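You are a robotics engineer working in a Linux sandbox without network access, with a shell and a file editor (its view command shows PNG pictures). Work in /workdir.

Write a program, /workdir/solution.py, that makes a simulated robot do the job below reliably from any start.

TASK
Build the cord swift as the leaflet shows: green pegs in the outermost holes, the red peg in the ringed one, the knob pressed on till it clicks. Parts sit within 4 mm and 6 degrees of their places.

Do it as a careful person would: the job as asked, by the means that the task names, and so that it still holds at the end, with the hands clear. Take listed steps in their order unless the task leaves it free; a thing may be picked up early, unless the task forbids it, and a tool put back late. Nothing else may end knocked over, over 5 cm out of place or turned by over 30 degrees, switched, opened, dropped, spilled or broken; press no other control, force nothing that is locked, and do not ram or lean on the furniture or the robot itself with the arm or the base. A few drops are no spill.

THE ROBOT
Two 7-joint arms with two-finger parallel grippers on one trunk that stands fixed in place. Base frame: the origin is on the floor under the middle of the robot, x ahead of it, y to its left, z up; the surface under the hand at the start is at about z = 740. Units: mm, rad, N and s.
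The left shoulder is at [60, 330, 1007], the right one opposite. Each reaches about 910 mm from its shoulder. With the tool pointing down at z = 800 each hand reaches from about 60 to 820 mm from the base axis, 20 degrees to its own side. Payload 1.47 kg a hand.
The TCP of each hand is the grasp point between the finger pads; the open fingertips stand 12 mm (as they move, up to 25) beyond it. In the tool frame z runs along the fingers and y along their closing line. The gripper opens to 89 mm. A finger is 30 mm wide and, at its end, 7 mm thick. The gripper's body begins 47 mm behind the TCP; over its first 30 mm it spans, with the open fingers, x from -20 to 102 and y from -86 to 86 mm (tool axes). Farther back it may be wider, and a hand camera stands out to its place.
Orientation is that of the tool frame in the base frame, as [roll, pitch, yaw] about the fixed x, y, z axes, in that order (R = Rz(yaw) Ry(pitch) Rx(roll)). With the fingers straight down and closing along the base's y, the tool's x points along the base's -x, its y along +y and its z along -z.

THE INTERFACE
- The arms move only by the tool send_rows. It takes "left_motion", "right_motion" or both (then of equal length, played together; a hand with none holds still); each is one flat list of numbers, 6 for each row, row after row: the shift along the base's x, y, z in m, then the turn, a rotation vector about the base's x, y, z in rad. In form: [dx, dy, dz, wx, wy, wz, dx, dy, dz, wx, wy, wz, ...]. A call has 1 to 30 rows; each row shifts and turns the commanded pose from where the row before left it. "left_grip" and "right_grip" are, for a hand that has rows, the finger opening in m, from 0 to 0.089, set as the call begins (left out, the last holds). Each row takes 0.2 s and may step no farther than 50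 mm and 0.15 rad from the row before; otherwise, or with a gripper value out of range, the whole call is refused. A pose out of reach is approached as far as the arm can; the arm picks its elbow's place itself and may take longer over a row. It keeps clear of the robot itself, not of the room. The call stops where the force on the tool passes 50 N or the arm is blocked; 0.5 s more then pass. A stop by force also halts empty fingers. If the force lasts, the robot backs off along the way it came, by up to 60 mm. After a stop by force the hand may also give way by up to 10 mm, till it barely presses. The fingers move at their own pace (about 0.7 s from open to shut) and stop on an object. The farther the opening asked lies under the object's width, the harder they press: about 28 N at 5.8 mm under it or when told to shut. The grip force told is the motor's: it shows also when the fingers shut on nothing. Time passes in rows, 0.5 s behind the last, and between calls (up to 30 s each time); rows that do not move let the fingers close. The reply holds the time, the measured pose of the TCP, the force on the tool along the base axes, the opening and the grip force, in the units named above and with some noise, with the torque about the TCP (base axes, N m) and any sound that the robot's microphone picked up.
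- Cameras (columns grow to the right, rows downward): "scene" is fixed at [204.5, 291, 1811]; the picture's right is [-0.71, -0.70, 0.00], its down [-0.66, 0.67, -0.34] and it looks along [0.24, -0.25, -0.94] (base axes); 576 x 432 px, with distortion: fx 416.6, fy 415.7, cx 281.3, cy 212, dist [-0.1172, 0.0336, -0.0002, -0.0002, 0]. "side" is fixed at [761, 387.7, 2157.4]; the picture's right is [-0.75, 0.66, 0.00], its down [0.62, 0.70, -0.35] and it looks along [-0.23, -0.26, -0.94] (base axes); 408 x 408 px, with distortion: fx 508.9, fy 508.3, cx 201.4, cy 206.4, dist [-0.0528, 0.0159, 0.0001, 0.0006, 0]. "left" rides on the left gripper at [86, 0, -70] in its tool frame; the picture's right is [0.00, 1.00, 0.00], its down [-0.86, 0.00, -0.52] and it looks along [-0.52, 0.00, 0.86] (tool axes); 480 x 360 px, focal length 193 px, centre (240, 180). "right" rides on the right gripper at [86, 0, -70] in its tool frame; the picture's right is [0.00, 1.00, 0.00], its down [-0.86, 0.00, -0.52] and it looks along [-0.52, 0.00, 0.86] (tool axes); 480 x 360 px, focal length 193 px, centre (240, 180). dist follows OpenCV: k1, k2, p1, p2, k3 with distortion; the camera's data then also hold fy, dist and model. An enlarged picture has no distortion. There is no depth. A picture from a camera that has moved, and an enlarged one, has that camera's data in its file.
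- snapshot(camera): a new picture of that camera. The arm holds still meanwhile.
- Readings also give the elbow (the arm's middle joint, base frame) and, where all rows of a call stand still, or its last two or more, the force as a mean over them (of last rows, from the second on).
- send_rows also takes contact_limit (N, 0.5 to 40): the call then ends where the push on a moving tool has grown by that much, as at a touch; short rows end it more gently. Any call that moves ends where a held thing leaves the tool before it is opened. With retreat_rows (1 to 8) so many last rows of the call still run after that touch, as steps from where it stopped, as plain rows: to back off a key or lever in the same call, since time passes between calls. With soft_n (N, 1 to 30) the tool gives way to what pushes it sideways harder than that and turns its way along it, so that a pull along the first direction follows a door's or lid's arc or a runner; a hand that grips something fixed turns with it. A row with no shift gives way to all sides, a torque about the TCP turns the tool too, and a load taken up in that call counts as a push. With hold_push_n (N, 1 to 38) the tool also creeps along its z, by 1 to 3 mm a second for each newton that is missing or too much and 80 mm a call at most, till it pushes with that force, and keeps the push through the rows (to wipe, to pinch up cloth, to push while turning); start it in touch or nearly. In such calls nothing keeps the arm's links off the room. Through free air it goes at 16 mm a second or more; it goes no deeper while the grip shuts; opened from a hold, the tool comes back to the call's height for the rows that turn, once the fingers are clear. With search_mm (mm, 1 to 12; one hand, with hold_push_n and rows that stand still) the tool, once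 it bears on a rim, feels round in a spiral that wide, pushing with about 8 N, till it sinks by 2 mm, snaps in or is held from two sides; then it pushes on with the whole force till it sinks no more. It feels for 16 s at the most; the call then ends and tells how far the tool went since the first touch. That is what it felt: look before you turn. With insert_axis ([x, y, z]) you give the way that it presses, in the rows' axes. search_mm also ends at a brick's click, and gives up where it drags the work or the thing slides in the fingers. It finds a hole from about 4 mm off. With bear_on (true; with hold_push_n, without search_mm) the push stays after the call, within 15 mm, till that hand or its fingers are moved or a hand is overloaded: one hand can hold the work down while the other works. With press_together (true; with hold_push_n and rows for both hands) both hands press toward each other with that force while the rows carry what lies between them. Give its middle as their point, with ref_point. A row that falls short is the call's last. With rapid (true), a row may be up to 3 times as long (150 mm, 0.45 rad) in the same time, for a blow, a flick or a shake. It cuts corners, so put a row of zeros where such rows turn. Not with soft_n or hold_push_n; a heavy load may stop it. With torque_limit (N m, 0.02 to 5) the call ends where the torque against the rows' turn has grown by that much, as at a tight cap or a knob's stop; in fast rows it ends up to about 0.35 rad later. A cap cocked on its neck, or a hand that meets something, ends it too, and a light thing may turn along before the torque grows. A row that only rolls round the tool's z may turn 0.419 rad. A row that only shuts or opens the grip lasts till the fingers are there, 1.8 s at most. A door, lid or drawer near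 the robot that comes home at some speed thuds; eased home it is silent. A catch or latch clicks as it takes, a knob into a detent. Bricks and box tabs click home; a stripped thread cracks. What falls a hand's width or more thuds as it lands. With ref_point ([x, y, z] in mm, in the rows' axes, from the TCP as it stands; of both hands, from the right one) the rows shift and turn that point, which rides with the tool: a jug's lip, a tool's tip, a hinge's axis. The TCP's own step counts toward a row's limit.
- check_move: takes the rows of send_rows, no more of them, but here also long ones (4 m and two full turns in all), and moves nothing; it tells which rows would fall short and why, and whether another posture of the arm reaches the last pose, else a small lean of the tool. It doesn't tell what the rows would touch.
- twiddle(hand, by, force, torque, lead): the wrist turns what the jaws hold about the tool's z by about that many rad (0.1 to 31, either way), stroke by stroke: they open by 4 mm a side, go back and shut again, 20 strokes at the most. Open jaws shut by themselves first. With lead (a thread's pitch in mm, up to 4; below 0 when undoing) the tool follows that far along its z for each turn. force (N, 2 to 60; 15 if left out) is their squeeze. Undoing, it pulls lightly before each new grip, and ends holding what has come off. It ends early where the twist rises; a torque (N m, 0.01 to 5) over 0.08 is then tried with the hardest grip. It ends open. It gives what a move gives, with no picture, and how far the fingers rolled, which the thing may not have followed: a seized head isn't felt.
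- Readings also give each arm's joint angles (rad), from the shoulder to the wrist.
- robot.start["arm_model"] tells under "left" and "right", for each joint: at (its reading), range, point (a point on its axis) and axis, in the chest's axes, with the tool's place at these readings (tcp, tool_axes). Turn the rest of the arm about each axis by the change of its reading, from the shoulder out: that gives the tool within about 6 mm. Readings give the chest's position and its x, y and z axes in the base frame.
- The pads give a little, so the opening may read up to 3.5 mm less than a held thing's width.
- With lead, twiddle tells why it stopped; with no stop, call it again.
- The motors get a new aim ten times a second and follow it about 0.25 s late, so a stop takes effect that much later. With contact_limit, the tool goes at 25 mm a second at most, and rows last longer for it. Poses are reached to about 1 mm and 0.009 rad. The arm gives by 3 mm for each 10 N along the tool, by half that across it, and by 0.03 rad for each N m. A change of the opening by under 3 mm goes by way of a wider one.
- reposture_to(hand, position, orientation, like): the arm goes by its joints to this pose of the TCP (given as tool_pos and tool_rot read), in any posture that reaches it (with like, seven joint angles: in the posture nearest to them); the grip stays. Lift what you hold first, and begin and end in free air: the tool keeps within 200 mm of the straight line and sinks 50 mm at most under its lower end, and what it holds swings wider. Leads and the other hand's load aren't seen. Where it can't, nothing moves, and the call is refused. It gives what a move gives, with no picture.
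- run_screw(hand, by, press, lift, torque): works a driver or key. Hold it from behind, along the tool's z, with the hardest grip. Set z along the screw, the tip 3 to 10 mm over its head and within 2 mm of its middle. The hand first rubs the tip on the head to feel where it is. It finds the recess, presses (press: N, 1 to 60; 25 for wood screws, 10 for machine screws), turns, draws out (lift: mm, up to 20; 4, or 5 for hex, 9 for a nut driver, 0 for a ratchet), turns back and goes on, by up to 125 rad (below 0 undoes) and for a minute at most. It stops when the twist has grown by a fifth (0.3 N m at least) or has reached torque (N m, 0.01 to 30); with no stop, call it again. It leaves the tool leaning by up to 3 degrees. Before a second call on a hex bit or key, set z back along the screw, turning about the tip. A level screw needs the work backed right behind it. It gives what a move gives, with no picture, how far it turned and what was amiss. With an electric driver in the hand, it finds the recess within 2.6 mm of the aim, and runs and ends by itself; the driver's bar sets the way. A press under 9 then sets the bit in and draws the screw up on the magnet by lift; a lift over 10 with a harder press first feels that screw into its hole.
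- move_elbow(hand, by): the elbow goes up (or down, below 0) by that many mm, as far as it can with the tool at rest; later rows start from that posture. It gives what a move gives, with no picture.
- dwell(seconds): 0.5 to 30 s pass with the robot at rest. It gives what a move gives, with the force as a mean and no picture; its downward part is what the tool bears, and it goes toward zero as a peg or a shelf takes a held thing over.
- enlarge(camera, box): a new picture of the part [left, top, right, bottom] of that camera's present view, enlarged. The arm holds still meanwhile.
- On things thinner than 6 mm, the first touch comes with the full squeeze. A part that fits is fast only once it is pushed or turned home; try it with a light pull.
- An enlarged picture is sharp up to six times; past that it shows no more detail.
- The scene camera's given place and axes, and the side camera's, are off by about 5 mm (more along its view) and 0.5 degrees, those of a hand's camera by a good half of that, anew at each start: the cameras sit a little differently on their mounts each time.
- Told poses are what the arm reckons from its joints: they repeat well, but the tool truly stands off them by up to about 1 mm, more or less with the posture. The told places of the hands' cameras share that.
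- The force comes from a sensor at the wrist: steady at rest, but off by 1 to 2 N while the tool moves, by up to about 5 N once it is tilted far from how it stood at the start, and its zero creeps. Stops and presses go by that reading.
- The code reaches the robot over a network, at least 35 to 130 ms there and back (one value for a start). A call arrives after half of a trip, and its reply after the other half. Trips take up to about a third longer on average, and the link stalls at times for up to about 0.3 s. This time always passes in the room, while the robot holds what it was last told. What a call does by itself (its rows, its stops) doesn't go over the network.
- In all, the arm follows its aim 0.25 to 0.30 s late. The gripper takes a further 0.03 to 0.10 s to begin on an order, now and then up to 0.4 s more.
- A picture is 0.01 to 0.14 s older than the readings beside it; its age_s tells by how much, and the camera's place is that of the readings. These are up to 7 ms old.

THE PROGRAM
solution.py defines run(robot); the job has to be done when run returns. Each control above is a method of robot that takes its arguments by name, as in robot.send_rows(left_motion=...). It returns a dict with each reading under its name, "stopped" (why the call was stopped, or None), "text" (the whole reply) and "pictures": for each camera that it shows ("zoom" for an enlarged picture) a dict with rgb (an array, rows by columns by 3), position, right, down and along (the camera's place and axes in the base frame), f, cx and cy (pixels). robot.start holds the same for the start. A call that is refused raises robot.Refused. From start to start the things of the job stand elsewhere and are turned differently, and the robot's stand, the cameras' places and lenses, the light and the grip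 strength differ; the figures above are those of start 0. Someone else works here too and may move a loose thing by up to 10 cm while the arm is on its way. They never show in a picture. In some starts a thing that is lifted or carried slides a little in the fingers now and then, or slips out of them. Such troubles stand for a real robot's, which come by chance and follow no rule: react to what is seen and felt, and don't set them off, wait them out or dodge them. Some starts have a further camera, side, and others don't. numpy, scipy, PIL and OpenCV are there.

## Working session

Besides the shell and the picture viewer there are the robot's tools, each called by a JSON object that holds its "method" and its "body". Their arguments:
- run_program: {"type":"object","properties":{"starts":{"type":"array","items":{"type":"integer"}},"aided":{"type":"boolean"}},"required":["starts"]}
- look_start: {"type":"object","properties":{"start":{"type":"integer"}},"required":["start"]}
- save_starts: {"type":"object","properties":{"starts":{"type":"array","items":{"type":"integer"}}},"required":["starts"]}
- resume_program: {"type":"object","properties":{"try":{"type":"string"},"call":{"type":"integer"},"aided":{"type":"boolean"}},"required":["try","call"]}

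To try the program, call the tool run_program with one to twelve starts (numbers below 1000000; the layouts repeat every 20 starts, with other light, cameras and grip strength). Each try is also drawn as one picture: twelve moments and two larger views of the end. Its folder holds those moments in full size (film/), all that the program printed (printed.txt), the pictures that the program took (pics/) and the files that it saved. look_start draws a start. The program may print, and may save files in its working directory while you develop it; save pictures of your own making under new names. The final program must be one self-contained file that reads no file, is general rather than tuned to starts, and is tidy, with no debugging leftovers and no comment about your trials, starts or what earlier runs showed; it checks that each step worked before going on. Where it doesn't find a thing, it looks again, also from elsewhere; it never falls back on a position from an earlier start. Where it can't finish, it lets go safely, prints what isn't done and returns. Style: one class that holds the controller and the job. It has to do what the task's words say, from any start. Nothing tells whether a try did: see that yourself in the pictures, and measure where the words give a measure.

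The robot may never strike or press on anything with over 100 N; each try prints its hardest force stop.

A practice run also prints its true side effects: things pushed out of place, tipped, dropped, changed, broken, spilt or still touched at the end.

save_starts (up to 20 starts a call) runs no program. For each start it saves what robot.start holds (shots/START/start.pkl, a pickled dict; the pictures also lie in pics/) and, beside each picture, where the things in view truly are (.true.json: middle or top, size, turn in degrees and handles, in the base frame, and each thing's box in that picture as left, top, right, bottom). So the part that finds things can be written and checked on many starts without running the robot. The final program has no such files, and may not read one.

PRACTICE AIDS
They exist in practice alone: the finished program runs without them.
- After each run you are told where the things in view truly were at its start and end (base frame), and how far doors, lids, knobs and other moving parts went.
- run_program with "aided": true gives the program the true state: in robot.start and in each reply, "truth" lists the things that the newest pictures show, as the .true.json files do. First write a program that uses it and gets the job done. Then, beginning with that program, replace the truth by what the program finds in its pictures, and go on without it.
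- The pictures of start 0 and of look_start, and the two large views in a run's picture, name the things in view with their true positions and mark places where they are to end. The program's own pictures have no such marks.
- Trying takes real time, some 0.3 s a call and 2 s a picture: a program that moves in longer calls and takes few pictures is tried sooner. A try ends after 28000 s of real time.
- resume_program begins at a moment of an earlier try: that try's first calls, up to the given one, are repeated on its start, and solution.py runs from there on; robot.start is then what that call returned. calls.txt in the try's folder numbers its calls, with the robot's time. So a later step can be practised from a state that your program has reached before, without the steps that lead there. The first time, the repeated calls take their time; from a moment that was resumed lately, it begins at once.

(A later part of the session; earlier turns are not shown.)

```bash
cd /workdir && ls && wc -l part*.py dev.py && cat part1.py
```

```text
cal1.py
cal2.py
cal3.py
col.py
dbg.py
dev.py
ex.py
fix9.pkl
g.py
geo.py
lay.py
mk.sh
mot.py
off.py
part1.py
part2.py
part3.py
part4.py
pics
runs
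shots
solution.py
start0
survey_run.py
t1.py
t2.py
t3.py
t4.py
t5.py
v
  383 part1.py
   69 part2.py
  123 part3.py
  429 part4.py
   57 dev.py
 1061 total
"""Builds the cord swift of the leaflet. Units: mm, rad, N. A pose is a 4 x 4 matrix in the base frame."""

from functools import cache
from itertools import product
from types import SimpleNamespace

import cv2
import numpy as np
from numpy.linalg import inv, norm
from scipy.ndimage import gaussian_filter1d
from scipy.spatial.transform import Rotation

TABLE = 740.0
SIDE = {"left": 1, "right": -1}
SHOULDER = {hand: np.array([60.0, 330.0 * side, 1007.0]) for hand, side in SIDE.items()}
OPEN = 89.0
SLACK = 13.0  # how much wider than a part the fingers open
HOVER = 60.0  # how high over a grasp the hand looks
ROOM = 28.0  # how far a loose part has to lie from the swift


# ---------------------------------------------------------------- geometry

def wrap(angle):
    return (angle + np.pi) % (2 * np.pi) - np.pi


def frame(shift=(0, 0, 0), turn=(0, 0, 0)):
    pose = np.eye(4)
    pose[:3, :3] = Rotation.from_rotvec(turn).as_matrix()
    pose[:3, 3] = shift
    return pose


def upright(x=0, y=0, z=0, yaw=0):
    return frame((x, y, z), (0, 0, yaw))


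def raised(pose, by):
    return upright(z=by) @ pose


def apply(pose, points):
    """Points in the frame of a pose, or of each of a stack of poses, as seen from outside."""
    return points @ np.swapaxes(pose[..., :3, :3], -1, -2) + pose[..., None, :3, 3]


def heading(pose):
    return np.arctan2(pose[1, 0], pose[0, 0])


def rotation_between(a, b):
    return Rotation.from_matrix(b[:3, :3] @ a[:3, :3].T).as_rotvec()


def tool_pose(point, yaw=0.0, tilt=0.0):
    """The fingers point down and the camera stands out toward yaw; tilt swings the fingertips that way."""
    return upright(*point, yaw) @ frame(turn=(0, -tilt, 0)) @ np.diag([1.0, -1, -1, 1])


def tool_yaw(pose):
    return np.arctan2(pose[..., 0, 1], -pose[..., 1, 1])


def bearing(hand, pose):
    return np.arctan2(pose[..., 1, 3] - SHOULDER[hand][1], pose[..., 0, 3] - SHOULDER[hand][0])


def box(xs, ys, zs):
    return np.array(list(product(xs, ys, zs)), float)


def box_faces(solid):
    """The planes of the box round a solid, each as its outward normal and offset."""
    return np.c_[np.vstack([np.eye(3), -np.eye(3)]), np.r_[-solid.max(0), solid.min(0)]]


def box_skin(solid, spacing=13):
    """Points all over the box round a solid."""
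    low, high = solid.min(0), solid.max(0)
    points = box(*[np.linspace(a, b, int((b - a) // spacing) + 2) for a, b in zip(low, high)])
    return points[((points == low) | (points == high)).any(1)]


def lathe(*profile, corners=32):
    """The corners of a round solid, from pairs of radius and height."""
    angle = np.arange(corners) * 2 * np.pi / corners
    return np.vstack([np.c_[r * np.cos(angle), r * np.sin(angle), np.full(corners, z)] for r, z in profile])


# ---------------------------------------------------------------- the kit

def shape(solids, colour=None, holes=(), edge="colour", is_round=False):
    """A thing made of convex solids, with its origin in the middle of its underside."""
    corners = np.vstack(solids)
    return SimpleNamespace(solids=solids, colour=colour, holes=holes, edge=edge, is_round=is_round,
                           size=np.ptp(corners, axis=0), faces=box_faces(corners), skin=box_skin(corners))


def bar(length, width, height, colour, peg_holes=()):
    """A bar with a half-lap notch, which opens upward in the pale ones."""
    half, gap, sides = length / 2, width / 2 + 0.4, (-width / 2, width / 2)
    web = (0, height / 2) if colour == "pale" else (height / 2, height)
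    solids = [box((gap, half), sides, (0, height)), box((-half, -gap), sides, (0, height)),
              box((-half, half), sides, web)]
    return shape(solids, colour, [(0, 0, web[1])] + [(s * x, 0, height) for x in peg_holes for s in (1, -1)])


def disc(radius, height, chamfer, colour):
    profile = (radius - chamfer, 0), (radius, chamfer), (radius, height - chamfer), (radius - chamfer, height)
    return shape([lathe(*profile)], colour, [(0, 0, height)], is_round=True)


def peg(length, colour):
    return shape([lathe((3.7, 0), (5, 1.3), (5, 26)), lathe((7, 26), (7, length - 3.5), (4.5, length))], colour,
                 is_round=True)


def ball(radius, centre, colour):
    latitudes = np.linspace(-np.arcsin(centre / radius), np.pi / 2, 14)
    return shape([lathe(*zip(radius * np.cos(latitudes), centre + radius * np.sin(latitudes)))], colour,
                 is_round=True)


def wedge(depth, width, height, colour):
    """A stand whose front slopes up and away."""
    sides = (-width / 2, width / 2)
    form = shape([np.vstack([box((-depth / 2, depth / 2), sides, (0,)), box((depth / 2,), sides, (height,))])], colour)
    form.faces[2] = np.array([-height, 0, depth, -height * depth / 2]) / np.hypot(height, depth)
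    return form


def open_fingers():
    """Pad, plate and rib of both wide-open fingers, in the tool frame."""
    arc = np.linspace(0, np.pi / 2, 5)
    solids = []
    for half, faces, tip, r in ((14, (44.35, 46.3), 10.3, 0.5), (16.4, (46.3, 51.4), 11.4, 3.4),
                                (8.6, (51, 58.2), 1.7, 3.1)):
        profile = [*zip(half - r + r * np.cos(arc), tip - r + r * np.sin(arc)), (half, -28)]
        slab = np.array([(s * x, y, z) for x, z in profile for s in (1, -1) for y in faces])
        solids += [slab, slab * (1, -1, 1)]
    return shape(solids, edge="dark")


GREEN_PEGS = [f"green peg {i}" for i in (1, 2, 3, 4)]
SHAPES = {
    "pale foot": bar(260, 40, 28, "pale"),
    "dark foot": bar(260, 40, 28, "dark"),
    "axle": shape([lathe((3.8, 0), (5, 1.2), (5, 73.8), (3.8, 75)), lathe((3.5, 75), (3.5, 86), (2.5, 87))],
                  edge="shine", is_round=True),
    "spacer": disc(25, 20, 2, "white"),
    "pale arm": bar(360, 32, 20, "pale", (80, 120, 160)),
    "dark arm": bar(360, 32, 20, "dark", (80, 120, 160)),
    "collar": disc(15, 10, 1.2, "yellow"),
    "knob": ball(16, 11, "yellow"),
    **{name: peg(110, "green") for name in GREEN_PEGS},
    "red peg": peg(60, "red"),
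    "block": shape([box((-144, 144), (-25, 25), (0, 28))], "wood"),
    "leaflet": wedge(193, 420, 265, "white"),
}
# The leaflet's steps: what a part goes on, its place there, how far it slides in, and how high over its underside
# the fingertips end when they hold it.
STEPS = {
    name: SimpleNamespace(support=support, place=place, lead=lead, fingers=fingers)
    for name, support, place, lead, fingers in (
        ("pale foot", "site", upright(), 0, 4),
        ("dark foot", "pale foot", upright(yaw=np.pi / 2), 28, 4),
        ("axle", "dark foot", upright(z=4), 24, 47),
        ("spacer", "dark foot", upright(z=28), 63, 3),
        ("pale arm", "dark foot", upright(z=48, yaw=-np.pi / 2), 43, 3),
        ("dark arm", "pale arm", upright(yaw=np.pi / 2), 43, 3),
        ("collar", "dark arm", upright(z=20), 23, 1.5),
        ("knob", "dark arm", upright(z=30), 13, 2),
        (GREEN_PEGS[0], "pale arm", upright(160, 0, -6), 26, 80),
        (GREEN_PEGS[1], "pale arm", upright(-160, 0, -6), 26, 80),
        (GREEN_PEGS[2], "dark arm", upright(160, 0, -6), 26, 80),
        (GREEN_PEGS[3], "dark arm", upright(-160, 0, -6), 26, 80),
        ("red peg", "dark arm", upright(80, 0, -6), 26, 33),
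    )
}
# Where along the block its pegs stand.
IN_BLOCK = dict(zip([*GREEN_PEGS[:2], "red peg", *GREEN_PEGS[2:], "axle"], range(-120, 121, 48)))
# Colours against the table's: ranges of log(red / blue), log(red / green) and log(brightness).
COLOURS = {
    "table": ((-0.3, 0.1), (-0.06, 0.06), (-0.9, 0.35)),
    "pale": ((0.52, 1.0), (0.2, 0.42), (0.15, 2)),
    "dark": ((0.45, 1.0), (0.3, 0.55), (-0.8, 0.05)),
    "wood": ((0.55, 1.1), (0.25, 0.5), (-0.3, 2)),
    "white": ((0.15, 0.48), (0.07, 0.25), (0.35, 2)),
    "yellow": ((1.0, 3), (0.15, 0.5), (-0.6, 2)),
    "green": ((0.1, 0.7), (-0.6, -0.07), (-1, 1)),
    "red": ((0.7, 3), (0.62, 3), (-1, 1)),
}


def finger_tip(width):
    """How far the fingertips stand beyond the TCP at an opening."""
    return np.sqrt(55**2 - (width / 2 - 9) ** 2) - 30


def gripper_solids(width):
    """Boxes round the fingers, their links and the gripper's body, in the tool frame."""
    half, tip = width / 2, finger_tip(width)
    side = [box((-17, 17), (half - 0.5, half + 8), (tip - 42, tip + 0.5)),
            box((-10, 10), (half, half + 15), (tip - 60, tip - 8)),
            box((-10, 10), (half - 8, half + 34), (tip - 75, tip - 42)),
            box((-8, 8), (half, half + 53), (tip - 90, tip - 60))]
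    return side + [b * (1, -1, 1) for b in side] + [box((-27, 27), (-52, 52), (-110, -47))]


# ---------------------------------------------------------------- fitting outlines to pictures

def project(view, points):
    seen = apply(inv(view.pose), points)
    depth = np.maximum(seen[..., 2], 1.0)
    return view.centre + view.focal * seen[..., :2] / depth[..., None], depth


def hull(view, solid, pose):
    """The corners of a solid that make up its outline, and their places in the picture."""
    pixels = project(view, apply(pose, solid))[0]
    order = cv2.convexHull(pixels.astype(np.float32), returnPoints=False).ravel()
    return solid[order], pixels[order]


def within(polygon, pixels):
    normal = (np.roll(polygon, -1, axis=0) - polygon)[:, ::-1] * (1, -1)
    return (pixels @ normal.T - (polygon * normal).sum(1)).max(1) < 0


def hidden(view, points, covers):
    """Which points lie in or behind the boxes round the covers, a list of poses with their solids."""
    found = np.zeros(len(points), bool)
    for pose, solids in covers:
        start, eye = apply(inv(pose), points), apply(inv(pose), view.pose[None, :3, 3])
        ray = eye - start + 1e-6
        for solid in solids:
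            a, b = (solid.min(0) - start) / ray, (solid.max(0) - start) / ray
            enter, leave = np.minimum(a, b).max(1), np.maximum(a, b).min(1)
            found |= (leave > np.maximum(enter, 2.5 / norm(ray, axis=1))) & (enter < 1)
    return found


def outline(view, form, pose, covers):
    """Visible points of a shape's outline and hole rims, their outward normals in the picture, and which are rims."""
    own = [hull(view, solid, pose) for solid in form.solids]
    rims = [hull(view, lathe((5.4, -1.2), corners=24) + hole, pose) for hole in form.holes]
    points, normals, on_rim = [], [], []
    for k, (corners, pixels) in enumerate(own + rims):
        is_rim = k >= len(own)
        edge = np.roll(pixels, -1, axis=0) - pixels
        length = norm(edge, axis=1) + 1e-9
        ends = np.cumsum(length)
        at = np.linspace(0, ends[-1], int(np.clip(ends[-1] / (3 if is_rim else 5), 16, 800)), endpoint=False)
        i = np.searchsorted(ends, at, side="right")
        rest = ((ends[i] - at) / length[i])[:, None]
        point = corners[i] * rest + np.roll(corners, -1, axis=0)[i] * (1 - rest)
        normal = edge[i, ::-1] * (1, -1) / length[i, None]
        pixel = project(view, apply(pose, point))[0]
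        keep = ((pixel > 4) & (pixel < np.array(view.rgb.shape[1::-1]) - 5)).all(1)
        for _, polygon in () if is_rim else own:
            keep &= ~within(polygon, pixel + 1.5 * normal)
        points.append(point[keep])
        normals.append(normal[keep])
        on_rim.append(np.full(keep.sum(), is_rim))
    points = apply(pose, np.vstack(points))
    keep = ~hidden(view, points, covers + view.covers)
    return points[keep], np.vstack(normals)[keep], np.concatenate(on_rim)[keep]


def edge_strength(rgb, slope, mean, kind):
    """From 0 to 1, how much of an edge of that kind lies across the direction in which slope() differentiates."""
    r, g, b = np.moveaxis(rgb + 6, -1, 0)
    grey = (r + g + b) / 3
    light = slope(grey) / mean(grey)
    if kind == "dark":
        strength = 0.4 * np.maximum(light, 0)
    else:
        hue = np.hypot(slope((r - b) / (r + b)), slope((r - g) / (r + g)))
        strength = np.hypot(hue, light * (0.3 if kind == "shine" else 0.08))
    return strength / (strength + 0.08)


def edge_maps(view, kind):
    """The edge strength at every pixel, for each of 16 directions."""
    angle = (np.arange(16) * np.pi / 8).astype(np.float32)[:, None, None]

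    def slope(image):
        image = cv2.GaussianBlur(image, (0, 0), 0.8) / 4
        return np.cos(angle) * cv2.Sobel(image, -1, 1, 0) + np.sin(angle) * cv2.Sobel(image, -1, 0, 1)

    if kind not in view.edges:
        view.edges[kind] = edge_strength(view.rgb, slope, lambda image: cv2.GaussianBlur(image, (0, 0), 4), kind)
    return view.edges[kind]


def sight(view, form, pose, basis, covers):
    """A shape's outline in a view, and how many pixels each point moves as the shape moves in the basis."""
    points, normal, rim = outline(view, form, pose, covers)
    pixels, depth = project(view, points)
    pull = np.dstack([np.broadcast_to(np.eye(2) * view.focal, (len(points), 2, 2)), view.centre - pixels])
    pull = pull / depth[:, None, None] @ view.pose[:3, :3].T @ basis[:3, :3]
    flow = np.dstack([pull, np.cross(apply(inv(basis), points)[:, None], pull)])
    return SimpleNamespace(view=view, pixels=pixels, normal=normal, rim=rim, flow=flow, scale=view.focal / depth,
                           outward=np.einsum("ni,nij->nj", normal, flow), kinds=((form.edge, ~rim), ("dark", rim)))


def outline_scores(seen, moves, blur):
    """For each of the moves, how much edge lies under the outline."""
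    score = np.zeros(len(moves))
    stride = 1 + len(seen.pixels) // 200
    for kind, which in seen.kinds:
        i = np.flatnonzero(which)[::stride]
        if len(i):
            way = np.rint(np.arctan2(seen.normal[i, 1], seen.normal[i, 0]) * 8 / np.pi).astype(int) % 16
            maps = np.array([cv2.GaussianBlur(m, (0, 0), blur) for m in edge_maps(seen.view, kind)])
            u, v = (np.rint(seen.pixels[i, k] + moves @ seen.flow[i, k].T).astype(int).clip(0, maps.shape[2 - k] - 1)
                    for k in (0, 1))
            score += maps[way, v, u].sum(1) * stride
    return score


def nearest_edges(seen, window):
    """For each outline point, how far out along its normal the picture's edge lies, and how strong that is."""
    offsets = np.arange(-window - 4, window + 4.1, 0.5)
    line = seen.pixels[:, None] + offsets[:, None] * seen.normal[:, None]
    tangent = seen.normal[:, None, ::-1] * (1, -1)
    rgb = np.mean([cv2.remap(seen.view.rgb, (line + k * tangent).astype(np.float32), None, cv2.INTER_LINEAR,
                             borderMode=cv2.BORDER_REPLICATE) for k in (-1.3, 0, 1.3)], axis=0)
    s = np.zeros(rgb.shape[:2])
    for kind, which in seen.kinds:
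        s[which] = edge_strength(rgb[which], lambda a: 4 * gaussian_filter1d(a, 1.6, axis=1, order=1),
                                 lambda a: a.mean(1, keepdims=True), kind)
    peak = (s >= np.roll(s, 1, 1)) & (s >= np.roll(s, -1, 1)) & (s > 0.17) & (np.abs(offsets) <= window)
    k = np.argmax(peak * s * (1 - 0.3 * (offsets / window) ** 2), axis=1)
    rows = np.arange(len(k))
    before, at, after = s[rows, k - 1], s[rows, k], s[rows, k + 1]
    found = peak[rows, k]
    return (offsets[k] + 0.25 * (after - before) / np.maximum(2 * at - before - after, 1e-6)) * found, at * found


def fit_outline(form, pose, basis, sigma, views, covers):
    """Moves a pose till the shape's outline lies on the pictures' edges; sigma is how far it may be off, as a shift
    and a turn in the basis. Returns the pose and the share of the visible outline that found an edge."""
    sigma = np.asarray(sigma, float)
    move = np.zeros(6)

    def moved():
        return basis @ frame(move[:3], move[3:]) @ inv(basis) @ pose

    def sights():
        found = [sight(view, form, moved(), basis @ frame(move[:3]), covers) for view in views]
        return [seen for seen in found if len(seen.pixels) >= 8]

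    span, step = 2.5 * sigma, np.inf
    while step > 2:
        if not (seen := sights()):
            return pose, 0.0
        gain = np.max([np.percentile(np.abs(s.outward), 85, axis=0) for s in seen], axis=0) + 1e-6
        step = 1.5
        while np.prod(2 * np.rint(span * gain / step) + 1) > 8000:
            step *= 1.15
        axes = [np.arange(-n, n + 1) * step / g for n, g in zip(np.rint(span * gain / step), gain)]
        grid = np.stack(np.meshgrid(*axes), -1).reshape(-1, 6)
        score = sum(outline_scores(s, grid, 0.5 * step) for s in seen)
        move += grid[np.argmax(score * (1 - 0.008 * (((move + grid) / sigma) ** 2).sum(1)))]
        span = np.minimum(0.7 * span, 1.5 * step / gain)
    # Two further unknowns take up how far blur and chamfers shift all outer edges and all rims.
    prior = np.r_[sigma, 0.3, 0.3] ** -2
    for window in (4.0, 3.0, 3.0, 2.5, 2.5):
        if not (seen := sights()):
            return pose, 0.0
        shift, strength = map(np.concatenate, zip(*[nearest_edges(s, window) for s in seen]))
        slopes = np.vstack([np.c_[s.outward, ~s.rim, s.rim] for s in seen])
        noise = np.concatenate([0.4 + 0.08 * s.scale for s in seen])
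        change = np.zeros(8)
        for _ in range(4):
            miss = (shift - slopes @ change) / noise
            weight = strength / (1 + miss**2 / window) ** 2 / noise**2 * min(1, 120 / len(miss))
            change = np.linalg.solve(slopes.T @ (slopes * weight[:, None]) + np.diag(prior),
                                     slopes.T @ (weight * shift) - prior * np.r_[move, 0, 0])
        move += change[:6]
    return moved(), float(np.mean((strength > 0) & (np.abs(miss) < 2)))
```

```bash
cd /workdir && cat part2.py part3.py
```

```text
# ---------------------------------------------------------------- finding things on the table

CELL = 3.0
CELLS = np.dstack(np.meshgrid(np.arange(150, 1250, CELL), np.arange(-750, 750, CELL), indexing="ij"))


def colours(view):
    """For each colour, how well every pixel matches it; and which pixels the gripper leaves free."""
    free = np.ones(view.rgb.shape[:2], np.float32)
    for pose, solids in view.covers:
        for solid in solids:
            cv2.fillConvexPoly(free, np.rint(hull(view, solid, pose)[1]).astype(np.int32), 0)
    free = cv2.erode(free, np.ones((7, 7)), borderType=cv2.BORDER_CONSTANT, borderValue=0)
    rgb = cv2.GaussianBlur(view.rgb, (0, 0), 0.6) + 4
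    middle = rgb[(free > 0) & (np.indices(free.shape)[0] < view.centre[1])]
    blue = middle[:, 2] / middle[:, 0]
    r, g, b = np.moveaxis(np.log(rgb / np.median(middle[blue > 0.87 * np.percentile(blue, 92)], axis=0)), -1, 0)
    features = np.dstack([r - b, r - g, (r + g + b) / 3])
    match = {"free": free}
    for name, ranges in COLOURS.items():
        low, high = np.float32(ranges).T
        inside = np.minimum(features - low, high - features) / np.float32([0.15, 0.08, 0.15])
        match[name] = (inside.min(2) + 1).clip(0, 1) * free
    return match


def from_above(views, colour, height):
    """A map of where a colour lies at a height. Any view that sees the table through a cell clears it."""
    cells = np.dstack([CELLS, np.full(CELLS.shape[:2], height)])
    layers = []
    for view in views:
        view.colours = view.colours or colours(view)
        image = np.dstack([view.colours[name] for name in (colour, "free", "table")])
        layers.append(cv2.remap(image, project(view, cells)[0].astype(np.float32), None, cv2.INTER_LINEAR))
    match, free, table = np.moveaxis(np.array(layers), -1, 0)
    return table.max(0) if colour == "table" else match.sum(0) / (free.sum(0) + 0.01) * (1 - table.max(0))


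def footprint(pose, size, margin):
    """The cells of the map within a margin of a rectangle."""
    local = (CELLS - pose[:2, 3]) @ upright(yaw=heading(pose))[:2, :2]
    return (np.abs(local) < np.asarray(size[:2]) / 2 + margin).all(-1)


def patches(evidence, size, is_round, count):
    """The places where a patch of that length and width stands out most from its surroundings, with their scores."""
    reach = np.ceil((np.hypot(*size[:2]) / 2 + 12) / CELL)
    offsets = np.dstack(np.mgrid[-reach:reach + 1, -reach:reach + 1]) * CELL
    yaws = [0] if is_round else np.arange(0, np.pi, 14 / size[0]) - np.pi / 2
    scores = []
    for yaw in yaws:
        along, across = np.moveaxis(np.abs(offsets @ upright(yaw=yaw)[:2, :2]), -1, 0)
        if is_round:
            along = across = np.hypot(along, across)
        along, across = along - size[0] / 2, across - size[1] / 2
        inside, sides, ends = (along < 0) & (across < 0), np.abs(across - 6) < 4, np.abs(along - 7) < 5
        if not is_round:
            sides, ends = sides & (along < 0), ends & (across < 0)
        kernel = inside / inside.sum() - 0.5 * sides / sides.sum() - 0.5 * ends / ends.sum()
        scores.append(cv2.filter2D(evidence, -1, kernel, borderType=cv2.BORDER_CONSTANT))
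    best, turn = np.max(scores, axis=0), np.argmax(scores, axis=0)
    found = []
    for _ in range(count):
        cell = np.unravel_index(np.argmax(best), best.shape)
        found.append((upright(*CELLS[cell], TABLE, yaws[turn[cell]]), best[cell]))
        best[footprint(found[-1][0], size, 8)] = 0
    return found


# ---------------------------------------------------------------- reach and clearance

def obstacle(faces, pose):
    """The planes round a thing in the base frame; it counts as solid down to the floor."""
    planes = faces @ inv(pose)
    return np.delete(planes, np.argmin(planes[:, 2]), axis=0)


def clearances(points, obstacles):
    """For each set of points, its least distance from each obstacle."""
    planes = np.float32(obstacles).transpose(1, 0, 2)
    points = np.float32(points)
    return np.maximum.reduce([points @ plane[:, :3].T + plane[:, 3] for plane in planes]).min(-2)


def crowding(points, obstacles):
    """For each set of points, a cost for coming near the obstacles; infinite where it may touch one."""
    gaps = clearances(points + (0, 0, 3), obstacles)
    return np.where(gaps < 4, np.inf, np.maximum(25 - gaps, 0) ** 2 / 150).sum(-1)


def strain(hand, poses, twist_limit=2.2):
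    """How awkward tool poses are for an arm with its elbow up; infinite where it can't take them."""
    def unit(v):
        return v / norm(v, axis=-1, keepdims=True)

    def dot(a, b):
        return (a * b).sum(-1, keepdims=True)

    axis = poses[..., :3, 2]
    flange = poses[..., :3, 3] - 247 * axis - SHOULDER[hand]
    forearm = outward = unit(flange * (1, 1, 0))
    for _ in range(3):
        offset = unit(forearm - dot(forearm, axis) * axis)
        wrist = flange - 76 * offset
        reach = norm(wrist, axis=-1, keepdims=True)
        corner = np.arccos(np.clip((reach**2 + 351**2 - 298**2) / (2 * 351 * reach), -1, 1))
        slope = np.arcsin(wrist[..., 2:] / reach) - corner - 0.22
        forearm = unit(wrist * (1, 1, 0)) * np.cos(slope) + np.sin(slope) * (0, 0, 1)
    bend = np.arccos(dot(forearm, axis))
    twist = np.abs(np.arctan2(dot(offset, poses[..., :3, 1]), dot(offset, poses[..., :3, 0])))
    cost = (np.maximum(reach - 590, 0) / 30) ** 2 + (np.maximum(0.7 - bend, 0) / 0.3) ** 2 + 0.25 * twist**2
    possible = (reach < 640) & (bend > 0.28) & (twist < twist_limit) & (dot(offset, outward) > 0.2)
    return np.where(possible, cost, np.inf)[..., 0]


@cache
def hand_skin(width):
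    """Points all over the gripper, its camera and the wrist, in the tool frame."""
    beside = [box((76, 106), (-14, 14), (-100, -68)), box((-58, -27), (-18, 18), (-122, -85))]
    wrist = box_skin(box((-45, 45), (-52, 52), (-260, -110)), 30)
    return np.vstack([*map(box_skin, gripper_solids(width) + beside), wrist])


@cache
def grasps(name):
    """Tool poses on a part, by kind of grasp and by turn that leaves the part looking the same; and the kinds' costs."""
    form = SHAPES[name]
    turns = np.arange(0, 2 * np.pi, np.pi / 12 if form.is_round else np.pi)
    offsets = [0] if form.is_round else [s * x for x in (0, 20, 44, 56, 70, 90, 110, 140) for s in (1, -1)
                                         if x < form.size[0] / 2 - 15][1:]
    poses, costs = [], []
    for offset, tilt in product(offsets, (0, 0.15, 0.3, 0.45, 0.6)):
        back = 20 * np.sin(tilt)
        edge = (offset, 0, STEPS[name].fingers + (15 - back) * np.sin(tilt))
        grasp = tool_pose(edge, 0, tilt) @ frame((back, 0, -finger_tip(form.size[1])))
        poses.append([upright(yaw=turn) @ grasp for turn in turns])
        costs.append(3 * tilt + (offset / 55) ** 2 + 0.4 * (offset > 0))
    return np.array(poses), np.array(costs)


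def grasp_costs(name, pose, obstacles):
    """For each hand, what each of a part's grasps costs with the part at a pose."""
    tools = pose @ grasps(name)[0]
    costs = np.array([np.maximum(strain(hand, tools), strain(hand, raised(tools, 1.5 * HOVER))) for hand in SIDE])
    usable = np.isfinite(costs).any(0)
    near = obstacles[clearances(pose[None, :3, 3] * (1, 1, 0), obstacles) < 330]
    if usable.any():
        costs[:, usable] += crowding(apply(tools[usable], hand_skin(SHAPES[name].size[1] + SLACK)), near)
    return costs


def best_grasp(name, taking, leaving):
    """From the grasps' costs at both ends, the best hand, grasp for taking and grasp for leaving, or None."""
    poses, costs = grasps(name)
    total = taking.min(2) + leaving.min(2) + costs
    i, kind = np.unravel_index(np.argmin(total), total.shape)
    if np.isfinite(total[i, kind]):
        return SimpleNamespace(hand=list(SIDE)[i], cost=total[i, kind], take=poses[kind, taking[i, kind].argmin()],
                               leave=poses[kind, leaving[i, kind].argmin()])
    return None


def line(hand, start, end, step=35.0, twist=0.0):
    """Tool poses along a straight line, turning the way round that keeps the wrist off its stops."""
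    first = bearing(hand, start) + twist + wrap(tool_yaw(start) - bearing(hand, start) - twist)
    last = bearing(hand, end) + wrap(tool_yaw(end) - bearing(hand, end))
    lean = upright(yaw=-first) @ start
    swing = rotation_between(lean, upright(yaw=-last) @ end)
    lean[:3, 3] = 0
    count = int(max(norm((end - start)[:3, 3]) / step, np.hypot(last - first, norm(swing)) / 0.12)) + 1
    return [upright(*(start + (end - start) * t)[:3, 3], first + (last - first) * t) @ frame(turn=swing * t) @ lean
            for t in np.arange(1, count + 1) / count]


def spots(table, spacing, turns):
    """Upright poses all over the table."""
    xs, ys = (np.arange(-size / 2 + 30, size / 2 - 30, spacing) for size in table.size)
    return table.pose @ np.array([upright(x, y, 0, yaw) for x, y, yaw in product(xs, ys, turns)])


def rim(name):
    """Points round a thing's plan, low enough that only distances to the sides count."""
    half = SHAPES[name].size / 2
    return box_skin(box((-half[0], half[0]), (-half[1], half[1]), (-500,)), 30)


def before(name, poses):
    """Those of the poses whose parts go on before this one."""
    earlier = list(STEPS)[:list(STEPS).index(name)]
    return {part: pose for part, pose in poses.items() if part in earlier}
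```

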